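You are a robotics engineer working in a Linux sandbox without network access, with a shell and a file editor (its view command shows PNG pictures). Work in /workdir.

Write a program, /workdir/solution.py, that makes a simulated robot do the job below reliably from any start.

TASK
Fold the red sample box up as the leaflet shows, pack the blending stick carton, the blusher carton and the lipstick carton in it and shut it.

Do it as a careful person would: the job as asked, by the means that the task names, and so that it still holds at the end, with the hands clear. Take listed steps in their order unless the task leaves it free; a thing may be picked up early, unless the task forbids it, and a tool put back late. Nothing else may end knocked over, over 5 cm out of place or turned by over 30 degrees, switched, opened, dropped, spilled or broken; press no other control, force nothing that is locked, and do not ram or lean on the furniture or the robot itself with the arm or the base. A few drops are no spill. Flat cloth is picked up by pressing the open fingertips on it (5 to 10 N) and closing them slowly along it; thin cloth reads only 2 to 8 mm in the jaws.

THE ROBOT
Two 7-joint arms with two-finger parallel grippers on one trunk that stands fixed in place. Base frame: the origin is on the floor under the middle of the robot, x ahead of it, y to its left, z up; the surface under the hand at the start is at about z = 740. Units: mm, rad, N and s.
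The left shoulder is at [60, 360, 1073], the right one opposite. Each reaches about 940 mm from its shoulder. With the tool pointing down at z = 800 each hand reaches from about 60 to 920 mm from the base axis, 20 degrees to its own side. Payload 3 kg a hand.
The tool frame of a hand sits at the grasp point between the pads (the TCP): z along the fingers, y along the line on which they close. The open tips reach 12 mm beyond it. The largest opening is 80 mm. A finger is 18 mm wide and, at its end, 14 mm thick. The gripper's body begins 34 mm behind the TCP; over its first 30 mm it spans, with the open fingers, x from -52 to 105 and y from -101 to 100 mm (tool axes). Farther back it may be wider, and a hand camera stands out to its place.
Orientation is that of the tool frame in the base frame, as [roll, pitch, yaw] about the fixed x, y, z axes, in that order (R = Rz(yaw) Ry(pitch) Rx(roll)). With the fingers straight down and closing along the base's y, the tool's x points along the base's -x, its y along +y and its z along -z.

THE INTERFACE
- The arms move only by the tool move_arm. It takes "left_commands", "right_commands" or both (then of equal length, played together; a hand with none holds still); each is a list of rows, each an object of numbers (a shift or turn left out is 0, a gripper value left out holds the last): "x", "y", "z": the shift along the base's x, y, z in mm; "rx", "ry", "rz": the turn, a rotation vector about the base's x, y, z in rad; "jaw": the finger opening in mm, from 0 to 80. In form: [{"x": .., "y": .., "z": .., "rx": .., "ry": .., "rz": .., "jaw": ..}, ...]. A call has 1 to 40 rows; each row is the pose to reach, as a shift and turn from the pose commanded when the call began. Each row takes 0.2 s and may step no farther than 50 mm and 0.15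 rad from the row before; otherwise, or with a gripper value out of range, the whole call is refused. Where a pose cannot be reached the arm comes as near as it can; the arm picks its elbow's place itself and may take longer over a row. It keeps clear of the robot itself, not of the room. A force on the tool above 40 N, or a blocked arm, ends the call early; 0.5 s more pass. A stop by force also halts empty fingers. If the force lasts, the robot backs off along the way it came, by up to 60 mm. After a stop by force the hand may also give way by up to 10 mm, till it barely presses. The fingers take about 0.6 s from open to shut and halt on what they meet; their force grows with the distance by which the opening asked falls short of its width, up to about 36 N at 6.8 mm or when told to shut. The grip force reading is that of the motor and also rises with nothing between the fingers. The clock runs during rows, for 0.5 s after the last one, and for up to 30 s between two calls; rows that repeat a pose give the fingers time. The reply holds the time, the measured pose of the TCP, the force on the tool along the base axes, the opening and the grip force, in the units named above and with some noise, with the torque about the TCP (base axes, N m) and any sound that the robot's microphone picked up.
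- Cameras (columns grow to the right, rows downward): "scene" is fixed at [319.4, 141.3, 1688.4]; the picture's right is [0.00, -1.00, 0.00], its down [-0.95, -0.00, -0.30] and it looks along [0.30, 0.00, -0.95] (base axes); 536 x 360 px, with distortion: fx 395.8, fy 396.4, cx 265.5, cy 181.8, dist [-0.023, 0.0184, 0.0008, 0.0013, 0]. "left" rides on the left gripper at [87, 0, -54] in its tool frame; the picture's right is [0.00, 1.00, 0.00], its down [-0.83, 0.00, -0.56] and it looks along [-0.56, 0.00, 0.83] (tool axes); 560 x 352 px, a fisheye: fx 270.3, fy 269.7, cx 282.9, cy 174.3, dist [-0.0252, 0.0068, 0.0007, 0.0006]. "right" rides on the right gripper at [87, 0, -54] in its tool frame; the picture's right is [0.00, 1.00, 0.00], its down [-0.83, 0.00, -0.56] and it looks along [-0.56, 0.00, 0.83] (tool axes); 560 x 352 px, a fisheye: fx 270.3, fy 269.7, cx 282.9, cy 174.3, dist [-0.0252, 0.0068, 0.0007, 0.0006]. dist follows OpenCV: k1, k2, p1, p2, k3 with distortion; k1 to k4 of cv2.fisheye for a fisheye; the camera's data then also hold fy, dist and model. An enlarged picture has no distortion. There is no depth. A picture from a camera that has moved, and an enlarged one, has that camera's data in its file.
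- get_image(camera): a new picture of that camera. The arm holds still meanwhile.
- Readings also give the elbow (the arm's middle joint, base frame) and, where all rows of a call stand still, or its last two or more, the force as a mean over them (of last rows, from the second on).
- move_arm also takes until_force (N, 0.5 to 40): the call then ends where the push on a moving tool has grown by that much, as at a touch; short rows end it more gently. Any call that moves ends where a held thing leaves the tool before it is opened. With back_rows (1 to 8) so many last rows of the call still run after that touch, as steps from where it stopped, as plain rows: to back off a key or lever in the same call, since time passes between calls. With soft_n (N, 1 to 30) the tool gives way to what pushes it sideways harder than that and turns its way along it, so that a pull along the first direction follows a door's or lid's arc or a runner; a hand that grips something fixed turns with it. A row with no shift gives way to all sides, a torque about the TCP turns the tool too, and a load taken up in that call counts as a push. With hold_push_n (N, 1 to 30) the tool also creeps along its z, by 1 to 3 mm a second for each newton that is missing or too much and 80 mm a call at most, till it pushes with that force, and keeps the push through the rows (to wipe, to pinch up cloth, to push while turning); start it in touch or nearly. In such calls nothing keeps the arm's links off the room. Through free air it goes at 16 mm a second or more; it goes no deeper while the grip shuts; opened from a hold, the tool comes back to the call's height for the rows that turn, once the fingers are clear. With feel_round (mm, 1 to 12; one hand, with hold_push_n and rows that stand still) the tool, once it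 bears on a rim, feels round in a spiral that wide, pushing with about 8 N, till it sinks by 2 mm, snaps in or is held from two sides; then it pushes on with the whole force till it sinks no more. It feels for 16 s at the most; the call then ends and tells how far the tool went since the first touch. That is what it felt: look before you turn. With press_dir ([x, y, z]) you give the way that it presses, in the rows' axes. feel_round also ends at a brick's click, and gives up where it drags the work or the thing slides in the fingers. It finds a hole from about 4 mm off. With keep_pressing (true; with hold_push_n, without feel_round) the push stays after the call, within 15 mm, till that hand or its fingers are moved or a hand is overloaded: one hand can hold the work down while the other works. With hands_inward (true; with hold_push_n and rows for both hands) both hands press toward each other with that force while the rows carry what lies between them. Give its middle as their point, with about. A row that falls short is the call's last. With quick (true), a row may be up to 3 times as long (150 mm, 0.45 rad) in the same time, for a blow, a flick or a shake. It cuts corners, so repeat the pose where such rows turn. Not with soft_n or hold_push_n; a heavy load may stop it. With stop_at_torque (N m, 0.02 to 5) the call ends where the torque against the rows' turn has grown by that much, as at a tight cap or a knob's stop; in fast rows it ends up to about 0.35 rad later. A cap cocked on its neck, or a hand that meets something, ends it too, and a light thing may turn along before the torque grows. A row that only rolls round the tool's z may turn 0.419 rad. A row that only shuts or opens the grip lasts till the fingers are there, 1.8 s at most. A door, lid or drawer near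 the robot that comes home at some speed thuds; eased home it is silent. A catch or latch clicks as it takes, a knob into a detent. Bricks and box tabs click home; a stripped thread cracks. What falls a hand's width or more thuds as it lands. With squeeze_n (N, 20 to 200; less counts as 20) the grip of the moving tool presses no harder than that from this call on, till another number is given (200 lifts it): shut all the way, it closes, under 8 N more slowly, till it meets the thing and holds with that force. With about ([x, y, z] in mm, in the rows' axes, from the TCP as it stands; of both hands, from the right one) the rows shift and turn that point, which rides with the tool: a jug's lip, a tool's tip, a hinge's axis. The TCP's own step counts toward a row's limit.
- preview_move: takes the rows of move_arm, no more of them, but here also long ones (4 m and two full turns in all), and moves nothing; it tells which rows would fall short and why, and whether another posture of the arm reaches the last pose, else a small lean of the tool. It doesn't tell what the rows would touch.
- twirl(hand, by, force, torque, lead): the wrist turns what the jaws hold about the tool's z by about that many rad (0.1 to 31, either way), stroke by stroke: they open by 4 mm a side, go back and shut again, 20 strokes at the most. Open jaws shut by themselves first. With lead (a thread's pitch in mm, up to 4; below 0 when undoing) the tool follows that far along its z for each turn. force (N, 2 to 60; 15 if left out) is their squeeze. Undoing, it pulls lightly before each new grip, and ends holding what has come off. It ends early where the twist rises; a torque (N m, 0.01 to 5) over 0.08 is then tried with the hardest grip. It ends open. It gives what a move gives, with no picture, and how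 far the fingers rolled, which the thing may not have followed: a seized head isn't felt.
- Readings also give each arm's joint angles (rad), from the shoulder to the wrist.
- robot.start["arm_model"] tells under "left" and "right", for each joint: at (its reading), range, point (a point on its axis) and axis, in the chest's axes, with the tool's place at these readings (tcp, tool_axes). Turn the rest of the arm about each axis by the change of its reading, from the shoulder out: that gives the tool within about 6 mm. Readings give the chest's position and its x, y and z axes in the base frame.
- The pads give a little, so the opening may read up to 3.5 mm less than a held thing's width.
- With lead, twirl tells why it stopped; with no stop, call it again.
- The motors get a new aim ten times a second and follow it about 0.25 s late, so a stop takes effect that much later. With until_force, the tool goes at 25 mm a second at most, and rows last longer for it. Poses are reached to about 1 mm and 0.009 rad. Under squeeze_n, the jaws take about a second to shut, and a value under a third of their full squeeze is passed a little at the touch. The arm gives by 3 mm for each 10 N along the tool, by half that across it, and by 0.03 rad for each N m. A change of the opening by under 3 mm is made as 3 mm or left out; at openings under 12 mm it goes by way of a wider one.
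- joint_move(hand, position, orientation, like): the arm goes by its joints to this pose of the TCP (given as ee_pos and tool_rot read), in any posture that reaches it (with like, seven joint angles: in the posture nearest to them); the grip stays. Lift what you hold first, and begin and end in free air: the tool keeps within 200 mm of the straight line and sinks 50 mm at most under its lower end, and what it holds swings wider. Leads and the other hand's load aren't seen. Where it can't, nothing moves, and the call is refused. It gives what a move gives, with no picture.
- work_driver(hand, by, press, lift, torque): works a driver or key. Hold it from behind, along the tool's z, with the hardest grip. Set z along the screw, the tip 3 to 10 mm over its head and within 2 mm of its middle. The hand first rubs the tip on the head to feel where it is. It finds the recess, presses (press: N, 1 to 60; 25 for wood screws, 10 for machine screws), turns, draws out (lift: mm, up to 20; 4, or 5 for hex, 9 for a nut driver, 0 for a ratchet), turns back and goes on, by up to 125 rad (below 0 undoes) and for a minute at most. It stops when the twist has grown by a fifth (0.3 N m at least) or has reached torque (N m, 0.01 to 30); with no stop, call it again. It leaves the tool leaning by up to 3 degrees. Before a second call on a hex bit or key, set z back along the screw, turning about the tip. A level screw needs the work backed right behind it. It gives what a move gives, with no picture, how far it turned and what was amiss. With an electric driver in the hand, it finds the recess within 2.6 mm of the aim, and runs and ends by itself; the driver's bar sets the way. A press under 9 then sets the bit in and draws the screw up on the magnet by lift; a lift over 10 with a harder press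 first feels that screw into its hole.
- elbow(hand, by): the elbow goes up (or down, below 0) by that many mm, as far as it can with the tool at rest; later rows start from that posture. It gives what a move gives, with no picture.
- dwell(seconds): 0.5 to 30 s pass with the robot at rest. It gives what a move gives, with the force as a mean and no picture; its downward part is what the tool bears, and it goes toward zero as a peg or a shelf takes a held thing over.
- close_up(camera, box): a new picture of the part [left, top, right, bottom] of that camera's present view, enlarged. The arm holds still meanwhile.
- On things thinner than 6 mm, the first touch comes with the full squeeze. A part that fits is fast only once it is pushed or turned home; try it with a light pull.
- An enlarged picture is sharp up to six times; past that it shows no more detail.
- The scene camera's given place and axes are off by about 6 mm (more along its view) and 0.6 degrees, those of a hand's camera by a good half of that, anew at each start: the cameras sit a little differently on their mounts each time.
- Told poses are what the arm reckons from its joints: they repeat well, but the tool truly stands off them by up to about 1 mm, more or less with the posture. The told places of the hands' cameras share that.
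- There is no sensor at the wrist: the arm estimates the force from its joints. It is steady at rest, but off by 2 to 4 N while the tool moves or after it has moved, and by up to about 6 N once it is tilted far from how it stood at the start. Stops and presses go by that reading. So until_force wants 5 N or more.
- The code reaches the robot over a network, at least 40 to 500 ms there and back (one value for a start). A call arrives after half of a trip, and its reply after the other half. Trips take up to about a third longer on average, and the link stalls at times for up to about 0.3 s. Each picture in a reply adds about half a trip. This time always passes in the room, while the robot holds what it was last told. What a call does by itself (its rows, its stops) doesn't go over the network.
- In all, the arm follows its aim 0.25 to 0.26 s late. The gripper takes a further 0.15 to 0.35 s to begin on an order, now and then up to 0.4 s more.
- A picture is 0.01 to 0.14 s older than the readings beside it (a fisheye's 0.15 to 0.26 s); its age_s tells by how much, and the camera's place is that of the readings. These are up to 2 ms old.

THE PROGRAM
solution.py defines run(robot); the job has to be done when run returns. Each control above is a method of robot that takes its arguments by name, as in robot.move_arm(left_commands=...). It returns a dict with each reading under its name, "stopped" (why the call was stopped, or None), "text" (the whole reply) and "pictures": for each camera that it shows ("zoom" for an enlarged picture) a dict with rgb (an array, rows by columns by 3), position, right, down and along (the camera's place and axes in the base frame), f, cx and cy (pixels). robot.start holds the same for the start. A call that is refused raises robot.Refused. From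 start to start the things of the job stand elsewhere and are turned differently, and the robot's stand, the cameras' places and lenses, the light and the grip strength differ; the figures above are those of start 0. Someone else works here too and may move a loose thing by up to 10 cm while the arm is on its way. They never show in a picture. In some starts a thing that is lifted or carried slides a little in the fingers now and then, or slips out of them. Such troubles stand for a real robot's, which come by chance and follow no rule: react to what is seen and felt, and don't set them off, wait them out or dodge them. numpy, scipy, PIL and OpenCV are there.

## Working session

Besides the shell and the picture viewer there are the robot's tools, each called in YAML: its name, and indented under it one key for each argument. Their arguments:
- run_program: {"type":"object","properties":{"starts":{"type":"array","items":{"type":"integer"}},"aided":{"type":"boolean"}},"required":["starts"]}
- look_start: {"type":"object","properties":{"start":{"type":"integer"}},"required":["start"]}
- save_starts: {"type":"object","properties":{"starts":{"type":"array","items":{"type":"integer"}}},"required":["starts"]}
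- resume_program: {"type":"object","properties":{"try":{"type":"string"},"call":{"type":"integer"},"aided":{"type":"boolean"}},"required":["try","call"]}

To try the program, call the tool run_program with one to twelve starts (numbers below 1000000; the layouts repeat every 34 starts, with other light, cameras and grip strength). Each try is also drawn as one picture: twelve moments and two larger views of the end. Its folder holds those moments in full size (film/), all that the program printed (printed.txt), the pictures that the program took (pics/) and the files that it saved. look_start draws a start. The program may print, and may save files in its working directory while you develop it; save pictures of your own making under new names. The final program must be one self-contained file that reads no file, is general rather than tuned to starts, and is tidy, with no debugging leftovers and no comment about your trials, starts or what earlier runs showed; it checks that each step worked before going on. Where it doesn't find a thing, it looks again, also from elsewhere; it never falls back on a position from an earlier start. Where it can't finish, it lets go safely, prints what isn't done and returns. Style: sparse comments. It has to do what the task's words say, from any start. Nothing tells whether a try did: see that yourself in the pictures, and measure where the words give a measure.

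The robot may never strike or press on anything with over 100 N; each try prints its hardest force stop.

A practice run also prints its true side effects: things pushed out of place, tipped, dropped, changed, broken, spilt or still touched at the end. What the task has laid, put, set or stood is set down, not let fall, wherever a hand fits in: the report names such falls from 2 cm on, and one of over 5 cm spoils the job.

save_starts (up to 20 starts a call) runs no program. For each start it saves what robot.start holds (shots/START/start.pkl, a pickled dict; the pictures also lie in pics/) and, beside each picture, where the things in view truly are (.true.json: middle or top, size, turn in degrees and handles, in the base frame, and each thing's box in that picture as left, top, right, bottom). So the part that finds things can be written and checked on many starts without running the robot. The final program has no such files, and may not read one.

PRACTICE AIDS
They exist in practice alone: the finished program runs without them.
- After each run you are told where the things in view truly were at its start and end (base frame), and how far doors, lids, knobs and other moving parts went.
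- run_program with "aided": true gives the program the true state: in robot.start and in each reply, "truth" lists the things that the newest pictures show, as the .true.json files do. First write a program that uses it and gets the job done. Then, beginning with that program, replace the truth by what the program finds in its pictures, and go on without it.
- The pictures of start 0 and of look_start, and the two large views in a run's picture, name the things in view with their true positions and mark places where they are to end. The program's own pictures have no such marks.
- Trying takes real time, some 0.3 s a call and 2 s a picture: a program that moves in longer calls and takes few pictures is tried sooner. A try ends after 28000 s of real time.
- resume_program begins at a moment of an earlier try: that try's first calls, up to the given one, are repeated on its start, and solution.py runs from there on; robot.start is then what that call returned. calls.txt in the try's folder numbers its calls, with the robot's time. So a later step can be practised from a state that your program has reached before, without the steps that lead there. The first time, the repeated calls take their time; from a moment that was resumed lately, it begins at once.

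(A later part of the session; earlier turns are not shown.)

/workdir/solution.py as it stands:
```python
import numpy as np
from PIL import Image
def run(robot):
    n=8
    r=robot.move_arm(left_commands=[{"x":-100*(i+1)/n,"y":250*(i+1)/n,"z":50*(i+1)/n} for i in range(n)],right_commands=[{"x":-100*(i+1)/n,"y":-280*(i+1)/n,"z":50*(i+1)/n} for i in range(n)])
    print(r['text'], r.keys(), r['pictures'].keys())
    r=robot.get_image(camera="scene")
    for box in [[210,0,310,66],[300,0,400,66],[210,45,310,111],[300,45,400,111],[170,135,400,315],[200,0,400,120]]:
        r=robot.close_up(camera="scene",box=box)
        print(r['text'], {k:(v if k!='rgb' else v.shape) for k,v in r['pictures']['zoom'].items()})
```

```bash
cd /workdir && ls -R runs/003_start0; cat runs/003_start0/printed.txt | head -40; cat runs/003_start0/calls.txt; python3 -c "
from PIL import Image
import glob
f=sorted(glob.glob('runs/003_start0/pics/*zoom*.png'));print(f)
W=Image.new('RGB',(536*2,357*2))
for i in range(4): W.paste(Image.open(f[i]),(536*(i%2),357*(i//2)))
W.resize((1608,1071),Image.LANCZOS).save('pics/leaf.png')
Image.open(f[4]).resize((1340,892),Image.LANCZOS).save('pics/blank.png')
"
```

```text
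runs/003_start0:
calls.txt
film
film.png
pics
printed.txt
solution.py

runs/003_start0/film:
00_0s.png
01_0s.png
02_0s.png
03_3s.png
04_3s.png
05_3s.png
06_3s.png
07_3s.png
08_3s.png
09_4s.png
10_4s.png
11_4s.png

runs/003_start0/pics:
000_left.json
000_left.png
000_right.json
000_right.png
000_scene.json
000_scene.png
002_scene.json
002_scene.png
003_zoom.json
003_zoom.png
004_zoom.json
004_zoom.png
005_zoom.json
005_zoom.png
006_zoom.json
006_zoom.png
007_zoom.json
007_zoom.png
008_zoom.json
008_zoom.png
clock: 2.4
left_ee_pos: [426.3, 560.0, 1051.8]
left_tool_rot: [-3.141, 0.0, -3.141]
left_wrist_force: [-1.4, -0.4, 1.6]
left_wrist_torque: [0.11, -0.28, -0.03]
left_gripper_width: 80.1
left_grasp_force: 0.0
left_joint angles: [-0.22, -0.386, -0.267, 2.513, -0.117, 1.004, -0.405]
left_elbow: [10.9, 370.9, 1396.1]
right_ee_pos: [417.5, -390.3, 1054.6]
right_tool_rot: [3.14, 0.002, -3.141]
right_wrist_force: [2.4, 0.9, -1.5]
right_wrist_torque: [0.07, 0.25, 0.09]
right_gripper_width: 80.1
right_grasp_force: 0.1
right_joint angles: [0.117, -0.586, -0.192, 2.672, -0.12, 1.049, 0.016]
right_elbow: [-45.1, -388.1, 1381.0]
left joints allow a turn about the tool's z of: [4.014, -2.618]
right joints allow a turn about the tool's z of: [3.142, -4.538]
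chest position: [-0.1, -0.1, 1072.9]
chest axes: [[1.0, 0.0, 0.0], [0.0, 1.0, 0.0], [0.0, 0.0, 1.0]] dict_keys(['stopped', 'text', 'clock', 'left_ee_pos', 'left_tool_rot', 'left_wrist_force', 'left_wrist_torque', 'left_gripper_width', 'left_grasp_force', 'left_joint angles', 'left_elbow', 'right_ee_pos', 'right_tool_rot', 'right_wrist_force', 'right_wrist_torque', 'right_gripper_width', 'right_grasp_force', 'right_joint angles', 'right_elbow', "left joints allow a turn about the tool's z of", "right joints allow a turn about the tool's z of", 'chest position', 'chest axes', 'truth', 'pictures']) dict_keys([])
5.33 times; it has an f, cx and cy of its own {'position': array([ 319.4,  141.3, 1688.4]), 'right': array([ 3.e-04, -1.e+00,  0.e+00]), 'down': array([-9.535e-01, -3.000e-04, -3.013e-01]), 'along': array([ 3.013e-01,  1.000e-04, -9.535e-01]), 'f': 2111.1, 'cx': 298.0, 'cy': 974.7, 'age_s': 0.064, 'rgb': (357, 536, 3)}
5.33 times; it has an f, cx and cy of its own {'position': array([ 319.4,  141.3, 1688.4]), 'right': array([ 3.e-04, -1.e+00,  0.e+00]), 'down': array([-9.535e-01, -3.000e-04, -3.013e-01]), 'along': array([ 3.013e-01,  1.000e-04, -9.535e-01]), 'f': 2111.1, 'cx': -184.5, 'cy': 974.7, 'age_s': 0.053, 'rgb': (357, 536, 3)}
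5.34 times; it has an f, cx and cy of its own {'position': array([ 319.4,  141.3, 1688.4]), 'right': array([ 3.e-04, -1.e+00,  0.e+00]), 'down': array([-9.535e-01, -3.000e-04, -3.013e-01]), 'along': array([ 3.013e-01,  1.000e-04, -9.535e-01]), 'f': 2114.5, 'cx': 298.0, 'cy': 733.9, 'age_s': 0.12, 'rgb': (357, 536, 3)}
5.34 times; it has an f, cx and cy of its own {'position': array([ 319.4,  141.3, 1688.4]), 'right': array([ 3.e-04, -1.e+00,  0.e+00]), 'down': array([-9.535e-01, -3.000e-04, -3.013e-01]), 'along': array([ 3.013e-01,  1.000e-04, -9.535e-01]), 'f': 2112.8, 'cx': -184.2, 'cy': 733.7, 'age_s': 0.119, 'rgb': (357, 536, 3)}
1.98 times; it has an f, cx and cy of its own {'position': array([ 319.4,  141.3, 1688.4]), 'right': array([ 3.e-04, -1.e+00,  0.e+00]), 'down': array([-9.535e-01, -3.000e-04, -3.013e-01]), 'along': array([ 3.013e-01,  1.000e-04, -9.535e-01]), 'f': 784.7, 'cx': 229.4, 'cy': 92.7, 'age_s': 0.061, 'rgb': (357, 536, 3)}
2.67 times; it has an f, cx and cy of its own {'position': array([ 319.4,  141.3, 1688.4]), 'right': array([ 3.e-04, -1.e+00,  0.e+00]), 'down': array([-9.535e-01, -3.000e-04, -3.013e-01]), 'along': array([ 3.013e-01,  1.000e-04, -9.535e-01]), 'f': 1055.1, 'cx': 175.9, 'cy': 491.4, 'age_s': 0.07, 'rgb': (357, 536, 3)}
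1 2.4 s move_arm
2 2.5 s get_image
3 2.8 s close_up
4 3.0 s close_up
5 3.1 s close_up
6 3.4 s close_up
7 3.6 s close_up
8 3.8 s close_up
['runs/003_start0/pics/003_zoom.png', 'runs/003_start0/pics/004_zoom.png', 'runs/003_start0/pics/005_zoom.png', 'runs/003_start0/pics/006_zoom.png', 'runs/003_start0/pics/007_zoom.png', 'runs/003_start0/pics/008_zoom.png']
```

View /workdir/pics/leaf.png

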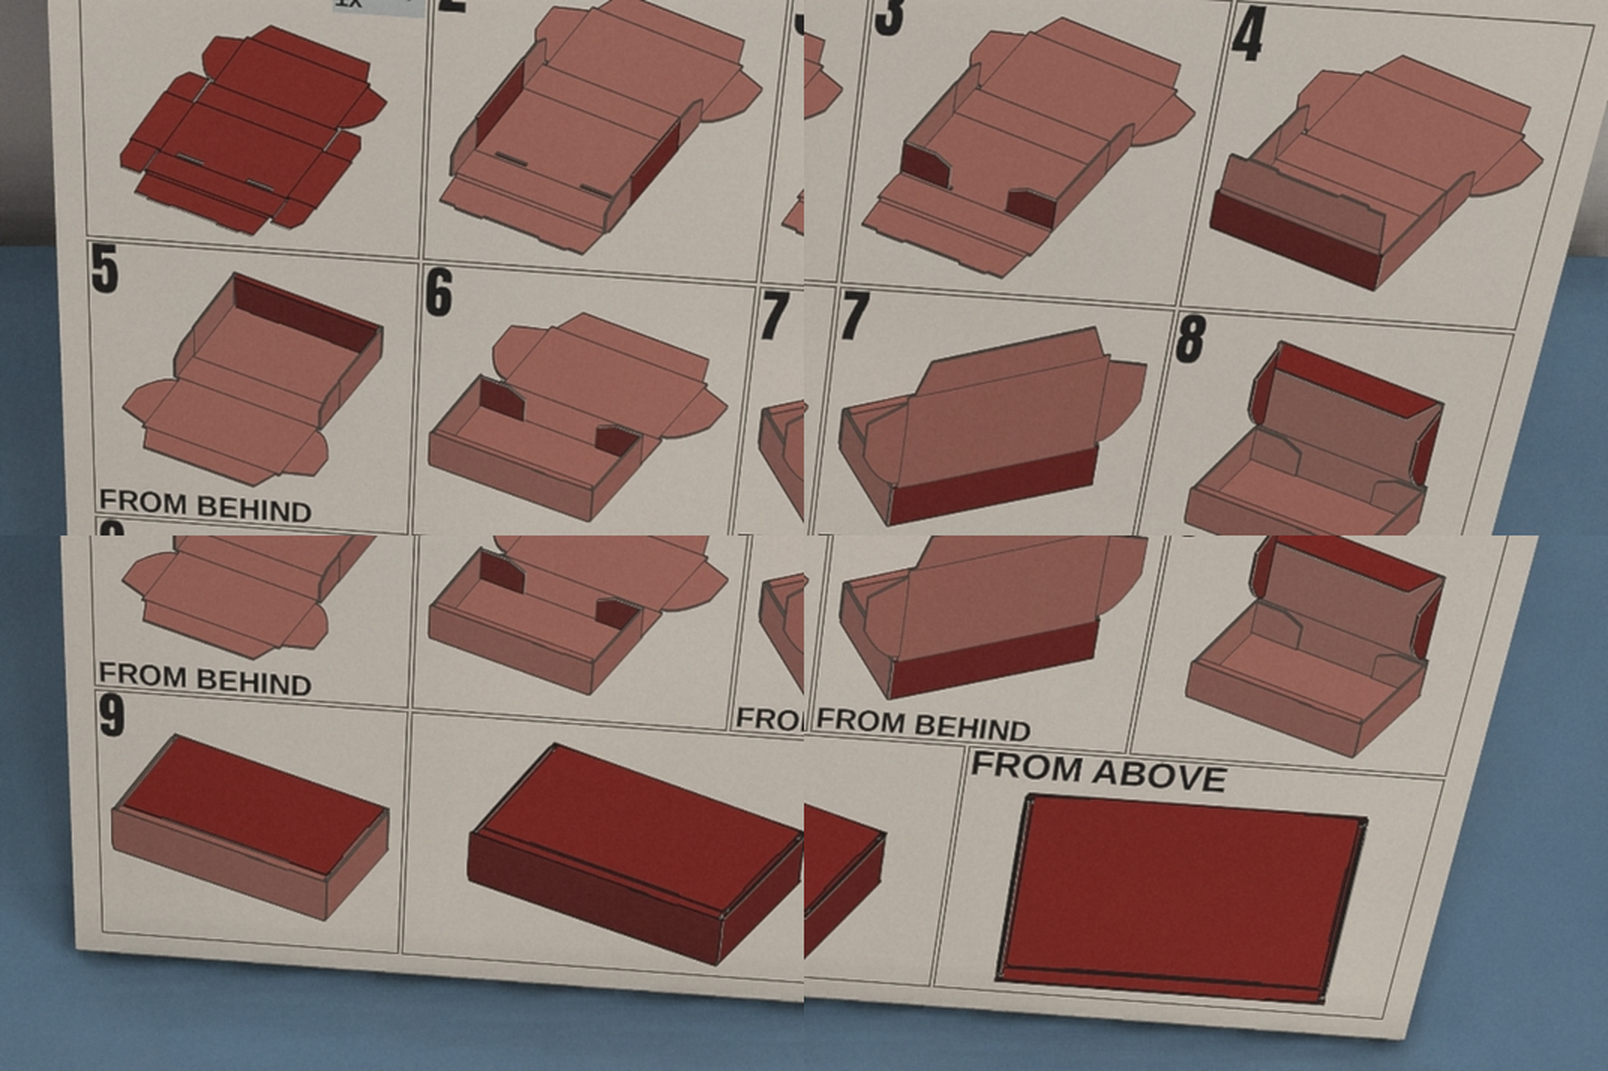

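View /workdir/pics/blank.png

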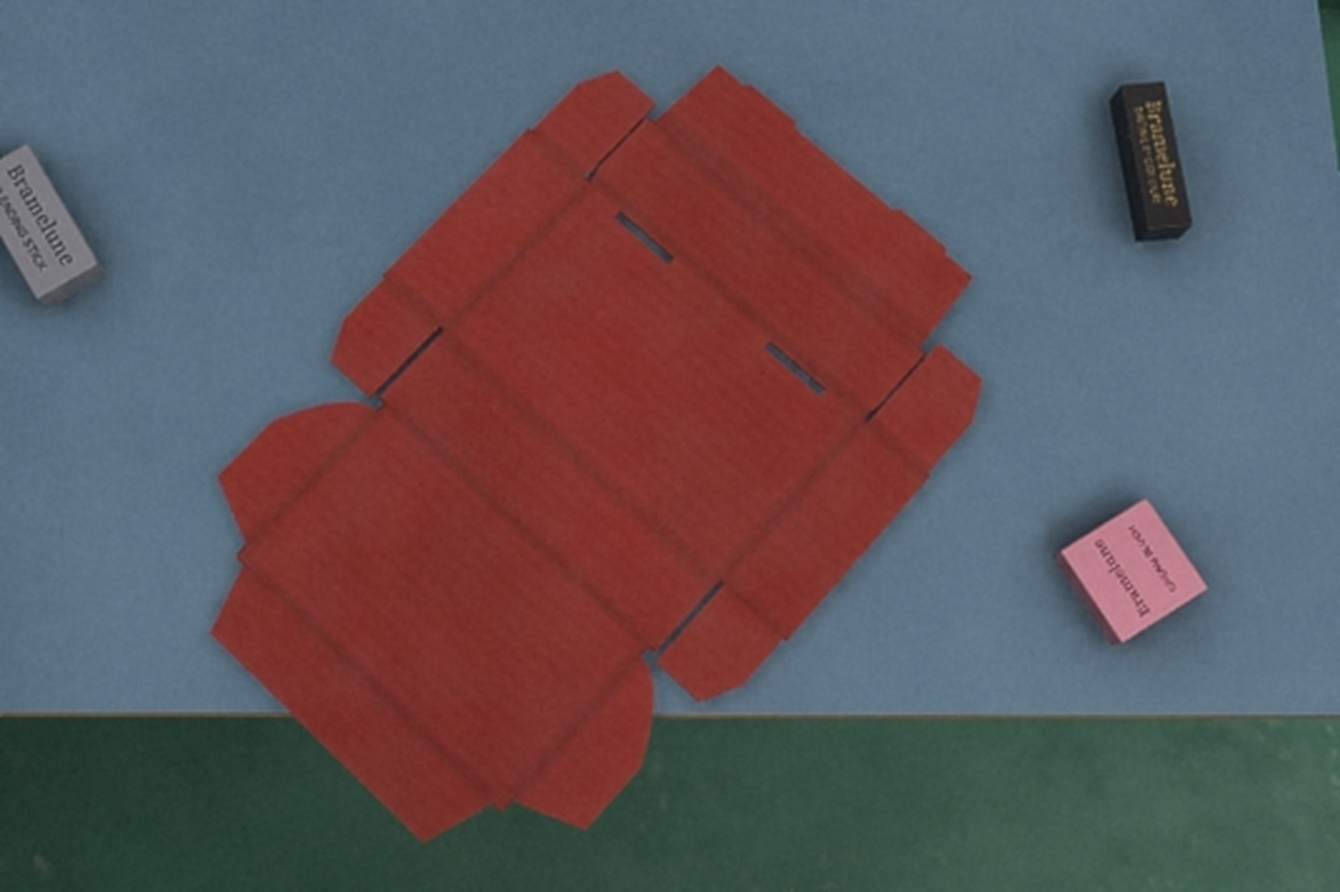

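View /workdir/runs/003_start0/film.png

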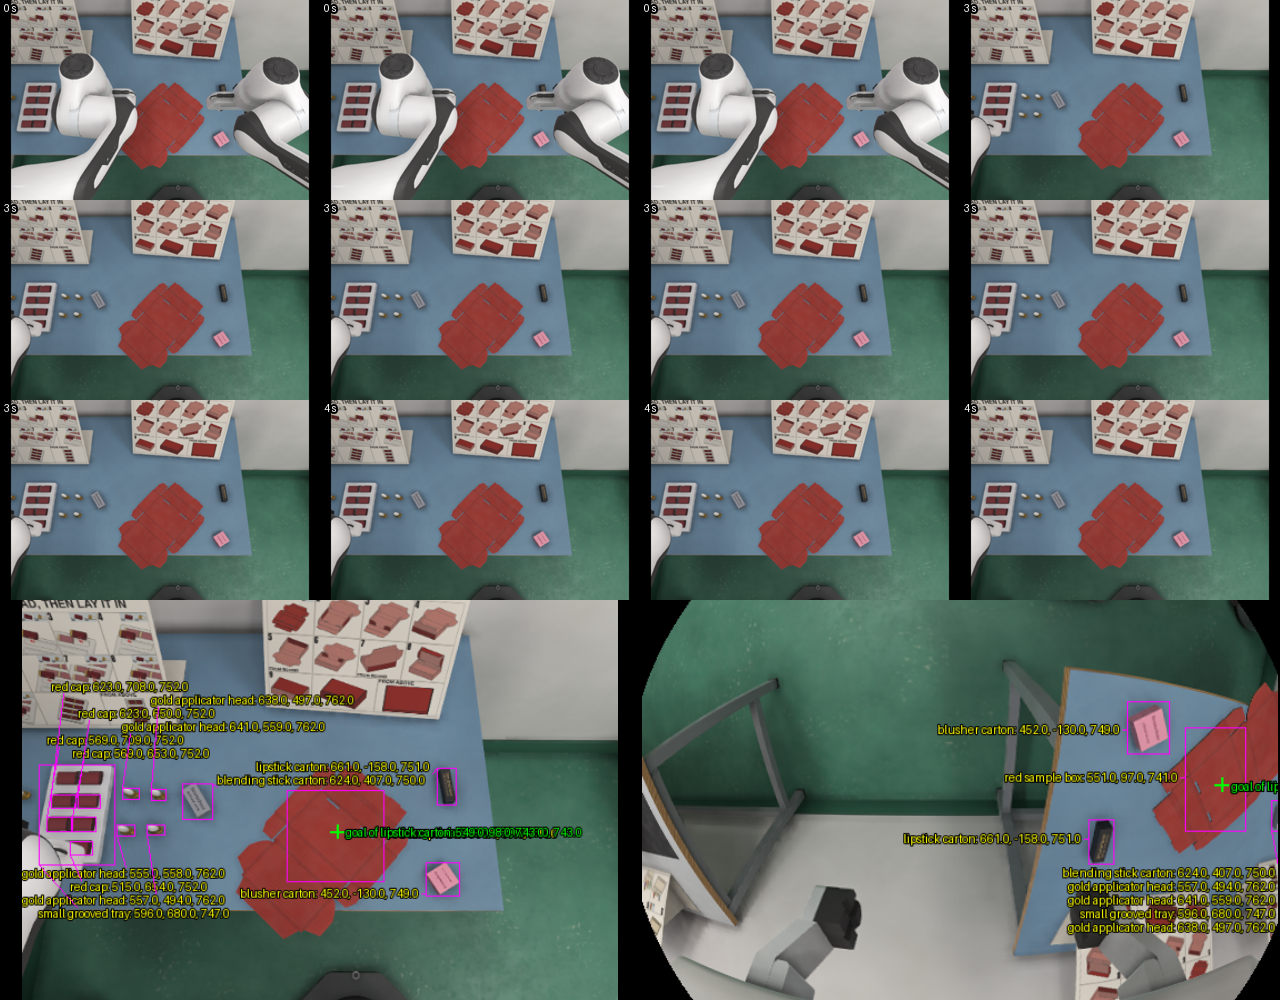

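View /workdir/pics/all0.png

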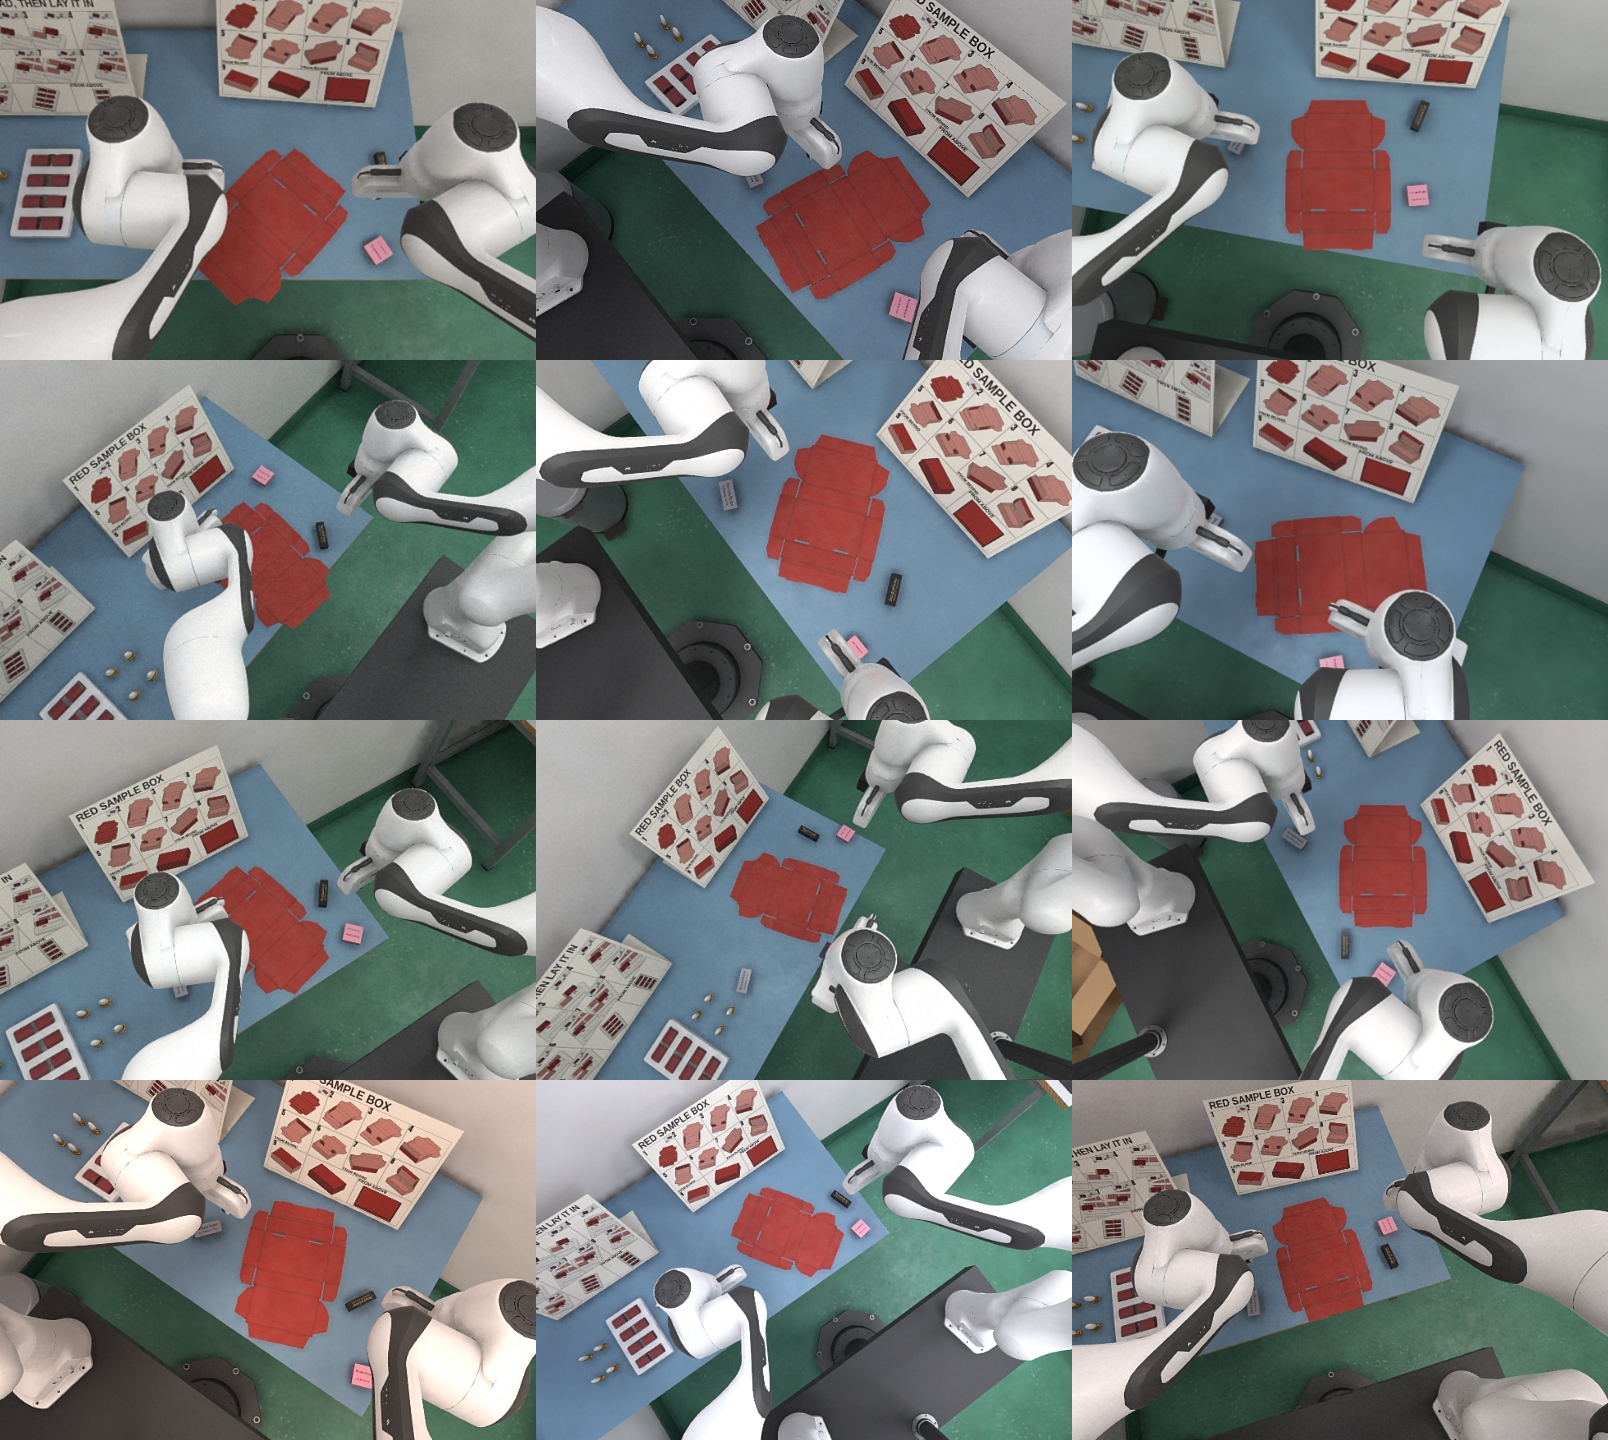

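```bash
cd /workdir && pip list 2>/dev/null | head -50; which gcc g++ cc; mkdir -p dev && cat > dev/geo.py <<'EOF'
import json,numpy as np,collections
D=collections.defaultdict(list)
for s in range(34):
    T={}
    for c in ['scene','right','left']:
        d=json.load(open(f'/workdir/shots/{s}/pics/000_{c}.true.json'))
        for t in d['things']: T[t['name']]=t
    b=T['red sample box']; a=np.radians(b['yaw']); R=np.array([[np.cos(a),-np.sin(a),0],[np.sin(a),np.cos(a),0],[0,0,1]]); c=np.array(b['centre']); c[2]=740
    for n,t in T.items():
        if n.startswith('red sample box '):
            for k in ['centre','pivot','top']:
                if k in t: D[n[15:],k].append(R.T@(np.array(t[k])-c))
            if 'handles' in t: D[n[15:],'handle'].append(R.T@(np.array(t['handles'][0])-c))
            if 'axis' in t: D[n[15:],'axis'].append(R.T@np.array(t['axis']))
            if 'now' in t: D[n[15:],'now'].append([t['now']])
for k in sorted(D): print(k,len(D[k]),np.mean(D[k],0).round(2),np.std(D[k],0).round(1))
EOF
python3 dev/geo.py
cat > dev/topdown.py <<'EOF'
import pickle,numpy as np,cv2
def project(pic,P):
    d=P-pic['position']; x=d@pic['right']; y=d@pic['down']; z=d@pic['along']
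    m=pic.get('model'); fy=pic.get('fy',pic['f'])
    if m=='fisheye':
        r=np.hypot(x,y); th=np.arctan2(r,z); k=pic['dist']; t=th*(1+k[0]*th**2+k[1]*th**4+k[2]*th**6+k[3]*th**8); s=t/np.maximum(r,1e-9); u,v=x*s,y*s
    else:
        u,v=x/z,y/z
        if m=='radial':
            k=pic['dist']; r2=u*u+v*v; g=1+k[0]*r2+k[1]*r2*r2+k[4]*r2**3
            u,v=u*g+2*k[2]*u*v+k[3]*(r2+2*u*u),v*g+k[2]*(r2+2*v*v)+2*k[3]*u*v
    return np.stack([pic['f']*u+pic['cx'],fy*v+pic['cy']],-1)
if __name__=='__main__':
    tiles=[]
    for s in range(34):
        st=pickle.load(open(f'/workdir/shots/{s}/start.pkl','rb'))
        pic=st['pictures']['scene']
        X,Y=np.meshgrid(np.arange(1150,150,-4.),np.arange(600,-600,-4.),indexing='ij')
        uv=project(pic,np.stack([X,Y,X*0+740],-1)).astype(np.float32)
        im=cv2.remap(pic['rgb'],uv[...,0],uv[...,1],cv2.INTER_LINEAR)
        cv2.putText(im,str(s),(3,15),0,0.6,(255,255,0),2)
        cv2.drawMarker(im,(150,int((1150-600)/4)),(0,255,255),0,8)
        tiles.append(im)
        print(s,pic['position'],pic['f'],st['left_ee_pos'],st['right_ee_pos'],st['chest position'])
    tiles+= [tiles[0]*0]*2
    W=np.vstack([np.hstack(tiles[i*6:i*6+6]) for i in range(6)])
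    cv2.imwrite('/workdir/pics/top.png',W[...,::-1])
EOF
python3 dev/topdown.py
```

```text
('back wall', 'axis') 24 [ 1. -0.  0.] [0. 0. 0.]
('back wall', 'centre') 24 [7.000e-02 7.841e+01 1.000e+00] [0.6 0.4 0. ]
('back wall', 'now') 24 [0.] [0.]
('back wall', 'pivot') 24 [ 0.16 56.73  1.  ] [0.4 0.5 0. ]
('front wall', 'axis') 21 [-1. -0.  0.] [0. 0. 0.]
('front wall', 'centre') 21 [ 4.00e-02 -7.81e+01  1.00e+00] [0.5 0.4 0. ]
('front wall', 'now') 21 [0.] [0.]
('front wall', 'pivot') 21 [  0.1  -56.49   1.  ] [0.6 0.4 0. ]
('inner wall', 'axis') 18 [-1. -0.  0.] [0. 0. 0.]
('inner wall', 'centre') 18 [ 1.1000e-01 -1.2738e+02  1.0000e+00] [0.8 0.3 0. ]
('inner wall', 'handle') 18 [ 1.4000e-01 -1.4055e+02  1.0000e+00] [0.9 0.5 0. ]
('inner wall', 'now') 18 [0.] [0.]
('inner wall', 'pivot') 18 [-3.0000e-02 -1.0612e+02  1.0000e+00] [0.6 0.4 0. ]
('inside', 'top') 34 [0.   1.79 3.  ] [0.3 0.4 0. ]
('left back ear', 'axis') 29 [ 1. -0.  0.] [0. 0. 0.]
('left back ear', 'centre') 29 [-112.89   77.82    1.  ] [0.6 0.7 0. ]
('left back ear', 'handle') 29 [-104.14   95.78    1.  ] [0.6 0.6 0. ]
('left back ear', 'now') 29 [0.] [0.]
('left back ear', 'pivot') 29 [-113.72   53.32    1.  ] [0.5 0.7 0. ]
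('left front ear', 'axis') 24 [-1.  0.  0.] [0. 0. 0.]
('left front ear', 'centre') 24 [-113.01  -80.08    1.  ] [0.6 0.5 0. ]
('left front ear', 'handle') 24 [-104.14 -101.08    1.  ] [0.6 0.7 0. ]
('left front ear', 'now') 24 [0.] [0.]
('left front ear', 'pivot') 24 [-113.69  -52.98    1.  ] [0.6 0.7 0. ]
('left lid wing', 'axis') 27 [0. 1. 0.] [0. 0. 0.]
('left lid wing', 'centre') 27 [-102.17  153.79    1.  ] [0.7 0.6 0. ]
('left lid wing', 'handle') 27 [-113.67  163.79    1.  ] [0.8 0.7 0. ]
('left lid wing', 'now') 27 [0.] [0.]
('left lid wing', 'pivot') 27 [-86.82 151.47   1.  ] [0.9 0.6 0. ]
('left side', 'axis') 23 [0. 1. 0.] [0. 0. 0.]
('left side', 'centre') 23 [-113.1     0.14    1.  ] [0.4 0.7 0. ]
('left side', 'now') 23 [0.] [0.]
('left side', 'pivot') 23 [-91.49   0.1    1.  ] [0.3 0.6 0. ]
('lid', 'axis') 21 [ 1. -0.  0.] [0. 0. 0.]
('lid', 'centre') 21 [  0.26 151.43   1.  ] [0.8 0.4 0. ]
('lid', 'now') 21 [0.] [0.]
('lid', 'pivot') 21 [ 0.14 99.73  1.  ] [0.6 0.3 0. ]
('lid flap', 'axis') 16 [ 1. -0.  0.] [0. 0. 0.]
('lid flap', 'centre') 16 [  0.59 219.99   1.  ] [1.2 0.4 0. ]
('lid flap', 'handle') 16 [  0.72 229.75   1.  ] [1.  0.4 0. ]
('lid flap', 'now') 16 [0.] [0.]
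('lid flap', 'pivot') 16 [  0.52 202.84   1.  ] [1.  0.4 0. ]
('right back ear', 'axis') 21 [1. 0. 0.] [0. 0. 0.]
('right back ear', 'centre') 21 [112.85  77.75   1.  ] [0.5 0.8 0. ]
('right back ear', 'handle') 21 [108.75  95.84   1.  ] [0.6 0.7 0. ]
('right back ear', 'now') 21 [0.] [0.]
('right back ear', 'pivot') 21 [113.7   53.25   1.  ] [0.4 0.8 0. ]
('right front ear', 'axis') 23 [-1.  0.  0.] [0. 0. 0.]
('right front ear', 'centre') 23 [113.08 -80.26   1.  ] [0.5 0.8 0. ]
('right front ear', 'handle') 23 [ 108.8  -101.21    1.  ] [0.5 0.7 0. ]
('right front ear', 'now') 23 [0.] [0.]
('right front ear', 'pivot') 23 [113.8  -53.23   1.  ] [0.5 0.7 0. ]
('right lid wing', 'axis') 16 [ 0. -1.  0.] [0. 0. 0.]
('right lid wing', 'centre') 16 [102.26 154.08   1.  ] [0.8 0.8 0. ]
('right lid wing', 'handle') 16 [113.71 163.96   1.  ] [1.1 0.9 0. ]
('right lid wing', 'now') 16 [0.] [0.]
('right lid wing', 'pivot') 16 [ 86.73 151.48   1.  ] [0.9 0.7 0. ]
('right side', 'axis') 22 [-0. -1.  0.] [0. 0. 0.]
('right side', 'centre') 22 [ 1.1312e+02 -2.0000e-02  1.0000e+00] [0.3 0.7 0. ]
('right side', 'now') 22 [0.] [0.]
('right side', 'pivot') 22 [9.153e+01 7.000e-02 1.000e+00] [0.4 0.6 0. ]
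('wall top', 'axis') 22 [-1. -0.  0.] [0. 0. 0.]
('wall top', 'centre') 22 [   0.18 -103.17    1.  ] [0.6 0.4 0. ]
('wall top', 'now') 22 [0.] [0.]
('wall top', 'pivot') 22 [  0.18 -99.36   1.  ] [0.6 0.4 0. ]
0 [ 319.4  141.3 1688.4] 395.8 [526.8, 309.4, 1001.6] [518.1, -110.0, 1004.8] [-0.0, -0.1, 1072.9]
1 [ 335.4 -163.3 1739.2] 444.6 [577.0, 116.3, 1008.2] [618.1, -309.3, 1015.4] [0.1, 0.1, 1073.1]
2 [ 478.8  -50.1 1757.9] 401.9 [629.2, 222.7, 1003.7] [486.5, -289.6, 1053.5] [-0.1, 0.0, 1073.1]
3 [ 229.2  207.7 2004.5] 469.0 [615.6, 35.1, 985.6] [400.3, -338.7, 1052.7] [-0.0, 0.1, 1072.9]
4 [ 494.1  -18.5 1769.4] 412.2 [622.5, 315.0, 1016.7] [491.8, -174.5, 1027.6] [-0.0, 0.1, 1072.9]
5 [ 438.2  -62.7 1766.3] 451.7 [520.6, 219.3, 1077.8] [518.2, -118.4, 1020.3] [0.0, 0.1, 1073.0]
6 [ 245.3  151.4 2015.8] 469.0 [569.9, 139.8, 1059.5] [482.0, -288.0, 1068.8] [-0.1, -0.1, 1073.2]
7 [ 462.3  129.  1736.9] 291.7 [406.0, 62.6, 1068.2] [530.0, -335.2, 1058.1] [0.1, -0.1, 1073.0]
8 [ 424.4  -27.2 1752.1] 341.4 [490.3, 323.3, 1016.2] [528.2, -167.9, 1056.3] [0.0, 0.0, 1073.0]
9 [ 306.2  -94.7 1697.1] 369.7 [525.0, 191.3, 1000.8] [523.5, -307.8, 1014.4] [0.0, -0.2, 1073.1]
10 [ 424.6  100.6 1796.8] 295.0 [572.1, 277.0, 987.6] [574.8, -238.6, 1078.8] [-0.2, 0.1, 1073.0]
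11 [ 240.   -47.4 1710.8] 325.1 [526.4, 127.3, 1005.0] [534.9, -345.0, 1028.5] [0.1, -0.0, 1073.1]
12 [ 312.2 -112.3 1717.6] 302.0 [684.0, 129.1, 1005.4] [534.7, -344.5, 1061.2] [-0.2, -0.0, 1073.0]
13 [ 511.8   44.8 1747.2] 347.1 [586.8, 215.4, 981.1] [583.3, -353.3, 975.8] [-0.2, -0.0, 1073.0]
14 [  78.8  -17.6 2039.7] 469.0 [587.1, 242.1, 994.4] [520.8, -217.5, 996.9] [0.1, 0.1, 1073.1]
15 [ 420.4 -101.  1732.8] 469.0 [507.8, 151.3, 1076.2] [648.3, -242.6, 1048.6] [0.1, -0.1, 1072.7]
16 [ 257.6 -120.8 1756.8] 467.9 [526.6, 180.0, 1049.4] [555.4, -408.2, 1062.7] [0.3, 0.0, 1073.1]
17 [ 429.9   22.4 1771. ] 354.7 [620.2, 296.9, 1055.2] [595.0, -205.9, 1034.3] [0.1, 0.1, 1072.9]
18 [ 464.7  -56.1 1737.7] 381.6 [602.8, 191.3, 1079.9] [563.0, -307.9, 1030.1] [0.0, -0.1, 1073.0]
19 [ 510.3 -196.  1739.5] 416.6 [529.2, 179.8, 990.4] [495.1, -293.4, 1041.2] [0.1, -0.0, 1072.9]
20 [ 366.    -9.7 1750.5] 429.6 [666.6, 156.7, 1010.3] [558.9, -291.1, 1053.7] [0.0, 0.2, 1073.0]
21 [ 172.4  -37.8 1736.1] 366.3 [491.1, 149.5, 1027.9] [493.4, -329.0, 1018.0] [-0.1, 0.0, 1073.0]
22 [ 571.7 -145.3 1736.6] 430.8 [637.8, 202.0, 1005.7] [507.5, -195.6, 1054.5] [0.0, -0.0, 1073.0]
23 [ 503.   281.2 1711.3] 302.5 [540.2, 181.9, 983.6] [654.4, -208.1, 1067.3] [-0.1, 0.2, 1072.9]
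24 [ 178.1  -29.5 1762.3] 346.6 [480.8, 66.0, 1014.7] [534.1, -366.0, 1022.2] [0.0, -0.1, 1072.8]
25 [ 232.7  -13.  2028.9] 469.0 [618.8, 264.9, 1005.0] [611.4, -177.6, 1055.9] [0.1, -0.0, 1072.8]
26 [ 418.6 -106.4 1790.5] 357.3 [594.3, 197.0, 1034.1] [521.3, -310.8, 1074.0] [0.0, -0.0, 1072.9]
27 [ 281.1  -66.2 1715.4] 319.4 [559.2, 125.3, 1016.4] [610.1, -285.7, 1022.6] [-0.1, 0.1, 1072.9]
28 [ 486.6 -127.9 1791.5] 469.0 [409.0, 31.6, 1064.4] [444.2, -319.5, 1051.4] [0.2, 0.1, 1073.0]
29 [ 510.6  154.3 1780.1] 243.0 [519.8, 223.7, 985.6] [551.4, -218.9, 1013.4] [-0.0, -0.1, 1073.1]
30 [ 414.2 -318.9 1709.7] 368.2 [557.9, 172.9, 1017.6] [453.9, -327.0, 1009.3] [-0.1, -0.0, 1073.1]
31 [ 271.4  -14.  1788.4] 446.4 [626.0, 193.2, 993.0] [558.7, -259.4, 996.2] [-0.0, 0.0, 1073.1]
32 [ 430.7 -111.8 1738.8] 286.3 [599.7, 163.6, 1078.8] [610.0, -293.8, 1032.4] [0.0, -0.0, 1073.0]
33 [ 242.5 -226.1 1743.5] 469.0 [571.2, 185.0, 983.4] [538.4, -383.7, 1013.1] [0.1, 0.0, 1072.8]which: no gcc in (/usr/local/sbin:/usr/local/bin:/usr/sbin:/usr/bin:/sbin:/bin)
which: no g++ in (/usr/local/sbin:/usr/local/bin:/usr/sbin:/usr/bin:/sbin:/bin)
which: no cc in (/usr/local/sbin:/usr/local/bin:/usr/sbin:/usr/bin:/sbin:/bin)
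```

View /workdir/pics/top.png

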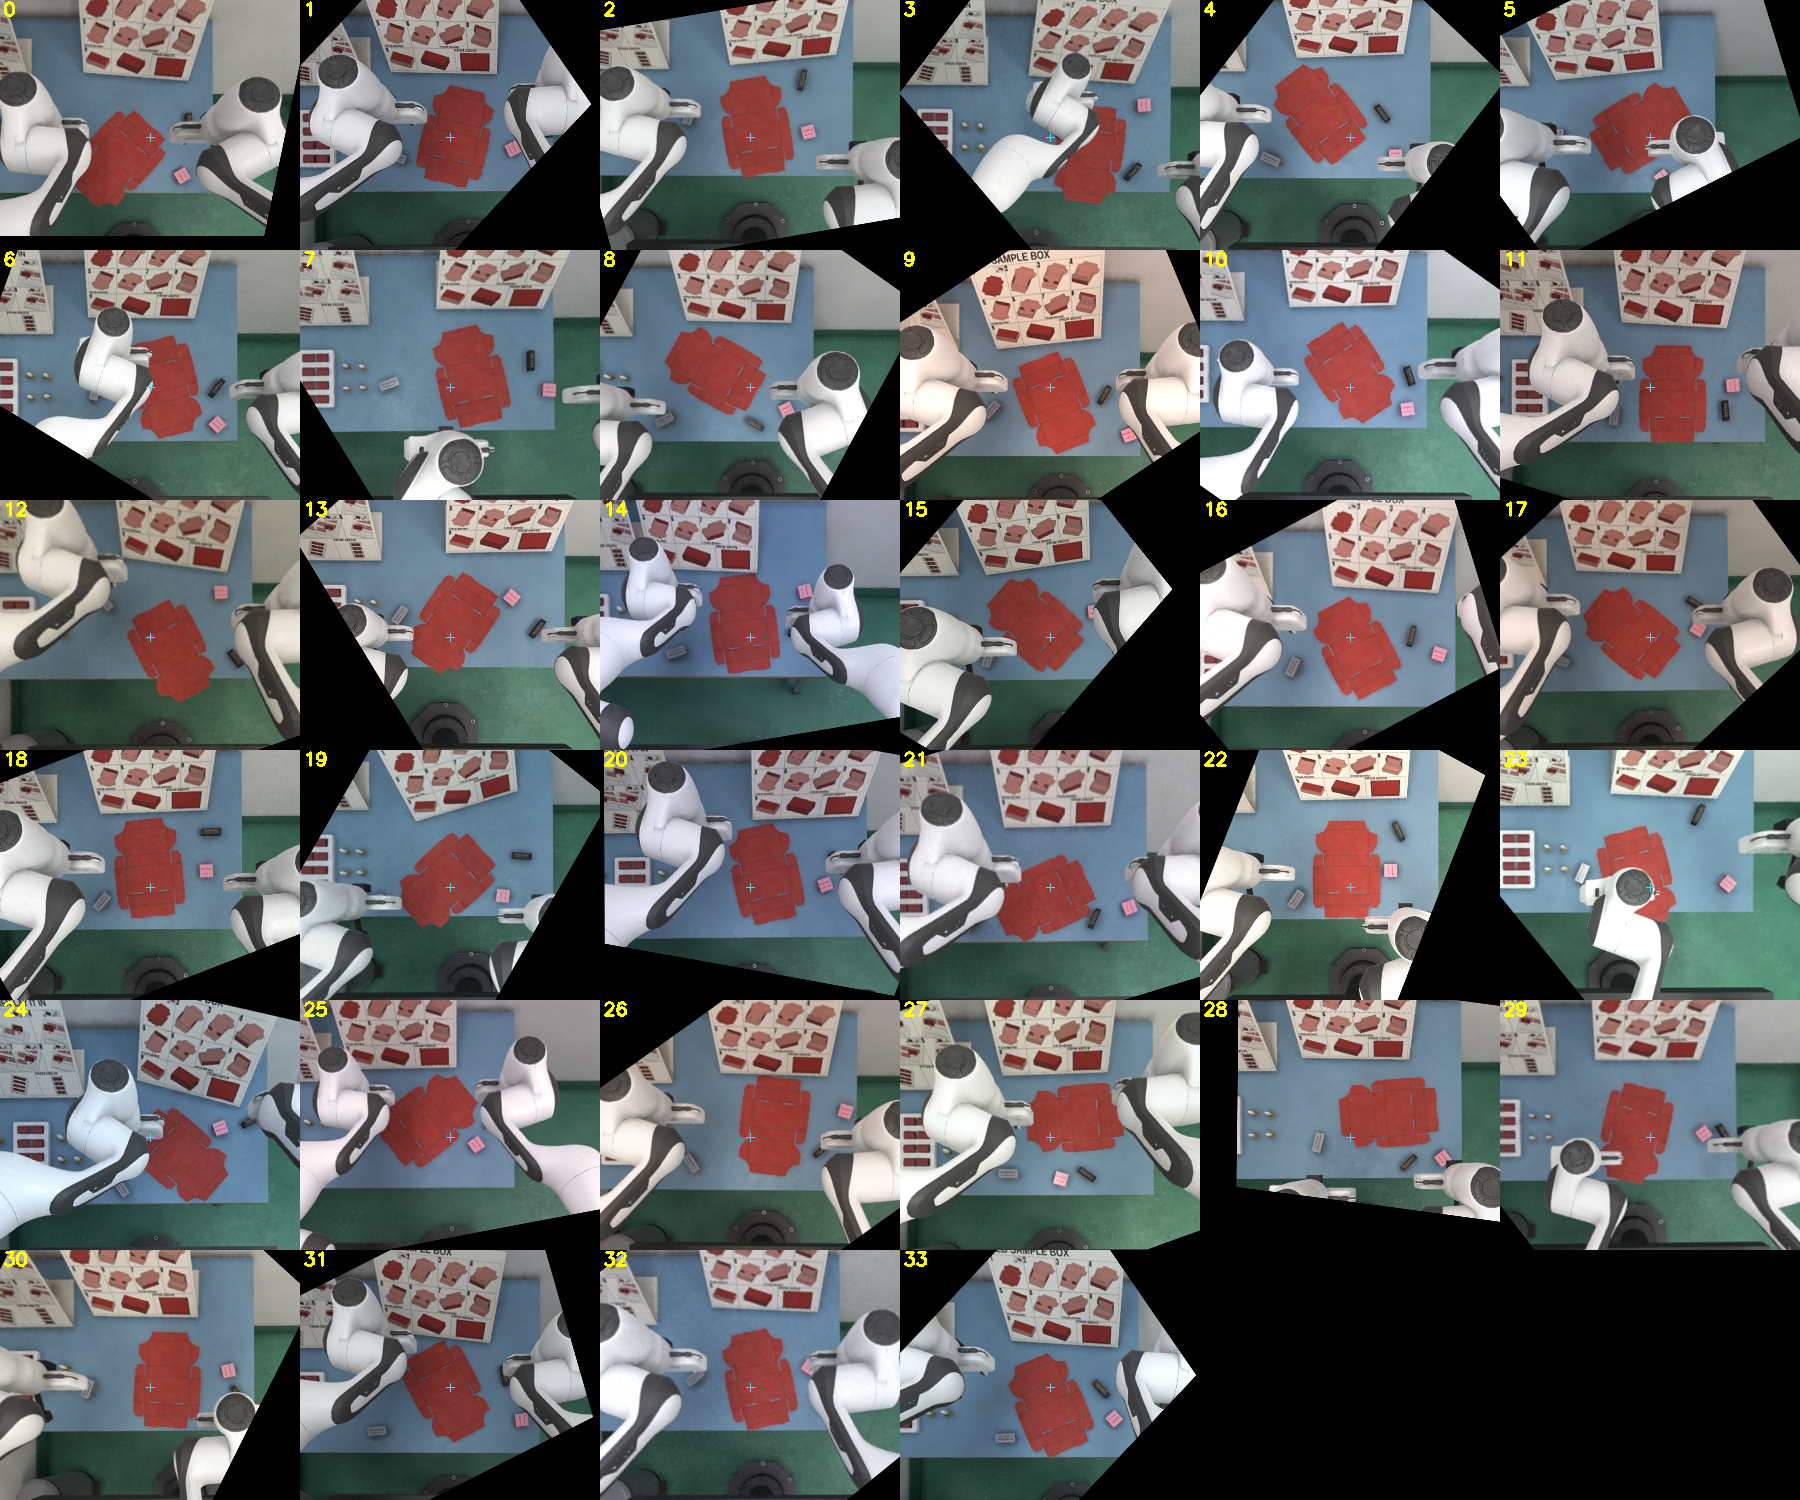

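```bash
cd /workdir && cat > dev/x0.py <<'EOF'
import numpy as np, json, pickle
from scipy.spatial.transform import Rotation as Rot, Slerp

def Rz(a): return Rot.from_euler('z',a,degrees=True).as_matrix()
def Ry(a): return Rot.from_euler('y',a,degrees=True).as_matrix()
def Rx(a): return Rot.from_euler('x',a,degrees=True).as_matrix()
DOWN=np.diag([-1.,1,-1])
def V(*a): return np.array(a,float)

class Bot:
    def __init__(s,robot):
        s.robot=robot; s.r=robot.start; s.cmd={}; s.log=[]
        for h in ('left','right'): s.sync(h)
    def pose(s,h): return np.array(s.r[h+'_ee_pos'],float),Rot.from_euler('xyz',s.r[h+'_tool_rot']).as_matrix()
    def sync(s,h): s.cmd[h]=s.pose(h)
    def force(s,h): return np.array(s.r[h+'_wrist_force'])
    def move(s,left=None,right=None,step=40,turn=0.13,**kw):
        """each: list of (pos,R,jaw) waypoints, equal number"""
        paths={h:p for h,p in (('left',left),('right',right)) if p}
        n=len(next(iter(paths.values())))
        cur={h:s.cmd[h] for h in paths}; rows={h:[] for h in paths}
        for i in range(n):
            k=1; seg={}
            for h in paths:
                p,R,j=paths[h][i]; p=cur[h][0] if p is None else np.array(p,float); R=cur[h][1] if R is None else R
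                rv=Rot.from_matrix(R@cur[h][1].T).as_rotvec()
                k=max(k,int(np.ceil(np.linalg.norm(p-cur[h][0])/step)),int(np.ceil(np.linalg.norm(rv)/turn))); seg[h]=(p,R,j,rv)
            for h in paths:
                p,R,j,rv=seg[h]
                for m in range(1,k+1): rows[h].append((cur[h][0]+(p-cur[h][0])*m/k,Rot.from_rotvec(rv*m/k).as_matrix()@cur[h][1],j))
                cur[h]=(p,R)
        N=len(next(iter(rows.values())))
        for a in range(0,N,40):
            args={}
            for h in paths:
                p0,R0=s.cmd[h]; out=[]
                for p,R,j in rows[h][a:a+40]:
                    d=p-p0; rv=Rot.from_matrix(R@R0.T).as_rotvec()
                    row=dict(zip(('x','y','z','rx','ry','rz'),[float(v) for v in (*d,*rv)]))
                    if j is not None: row['jaw']=float(j)
                    out.append(row)
                args[h+'_commands']=out
            s.r=s.robot.move_arm(**args,**kw)
            for h in paths: s.cmd[h]=rows[h][a:a+40][-1][:2]
            if s.r['stopped'] or 'hold_push_n' in kw:
                if s.r['stopped']: print('STOP',s.r['stopped'])
                for h in paths: s.sync(h)
                if s.r['stopped']: break
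        return s.r
    def go(s,h,p=None,R=None,j=None,**kw): return s.move(**{h:[(p,R,j)]},**kw)
    def joint(s,h,p,R,like=None):
        kw={'like':like} if like is not None else {}
        s.r=s.robot.joint_move(hand=h,position=[float(v) for v in p],orientation=[float(v) for v in Rot.from_matrix(R).as_euler('xyz')],**kw); s.cmd[h]=(np.array(p,float),R)
    def pic(s,cam,box=None):
        r=s.robot.get_image(camera=cam) if box is None else s.robot.close_up(camera=cam,box=[int(v) for v in box])
        s.lastpic=r
        if 'truth' in r: s.r['truth']=r['truth']
        return r['pictures'][cam if box is None else 'zoom']
    def truth(s):
        t=s.r['truth']; t=t['things'] if isinstance(t,dict) else t
        return {x['name'].replace('red sample box','').strip() or 'box':x for x in t}
    def show(s,tag,hs=('left','right')):
        o=f"[{tag}] t={s.r['clock']}"
        for h in hs:
            p,R=s.pose(h); o+=f" {h[0]}: p={p.round(1).tolist()} e={(p-s.cmd[h][0]).round(1).tolist()} F={s.force(h).tolist()} w={s.r[h+'_gripper_width']}"
        print(o)
EOF
cat dev/x0.py > solution.py; cat >> solution.py <<'EOF'
def run(robot):
    b=Bot(robot)
    print(type(robot.start['truth']), len(robot.start['truth']))
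    b.move(left=[(V(400,560,1050),None,None)],right=[(V(500,-100,1200),None,None)])
    R=np.array([[0,0,1.],[1,0,0],[0,1,0]]).T
    b.go('right',V(480,100,1200),Rx(90)@DOWN); b.show('a'); print(b.r['text'])
    b.pic('scene'); b.pic('scene',[200,90,420,270]); b.pic('scene',[245,145,345,215])
    b.go('right',V(480,100,1200),Ry(90)@Rx(90)@DOWN); b.show('a')
    b.pic('scene'); b.pic('scene',[200,70,480,290]); b.pic('scene',[245,130,395,230])
    b.go('right',j=0); b.show('a')
    b.pic('scene',[265,145,365,215])
    b.go('right',V(480,100,1200),Ry(-90)@Rx(90)@DOWN); b.show('a')
    b.pic('scene',[200,70,480,290]); b.pic('scene',[265,145,365,215])
    b.go('right',V(450,-400,1100),DOWN)
    for box in [[215,140,305,200],[270,140,360,200],[215,190,305,250],[270,190,360,250],[190,220,280,280],[190,250,280,310],[250,235,340,295]]:
        b.pic('scene',box)
    print(b.lastpic.keys()); print(b.truth().keys())
EOF
```

```text
(no output)
```

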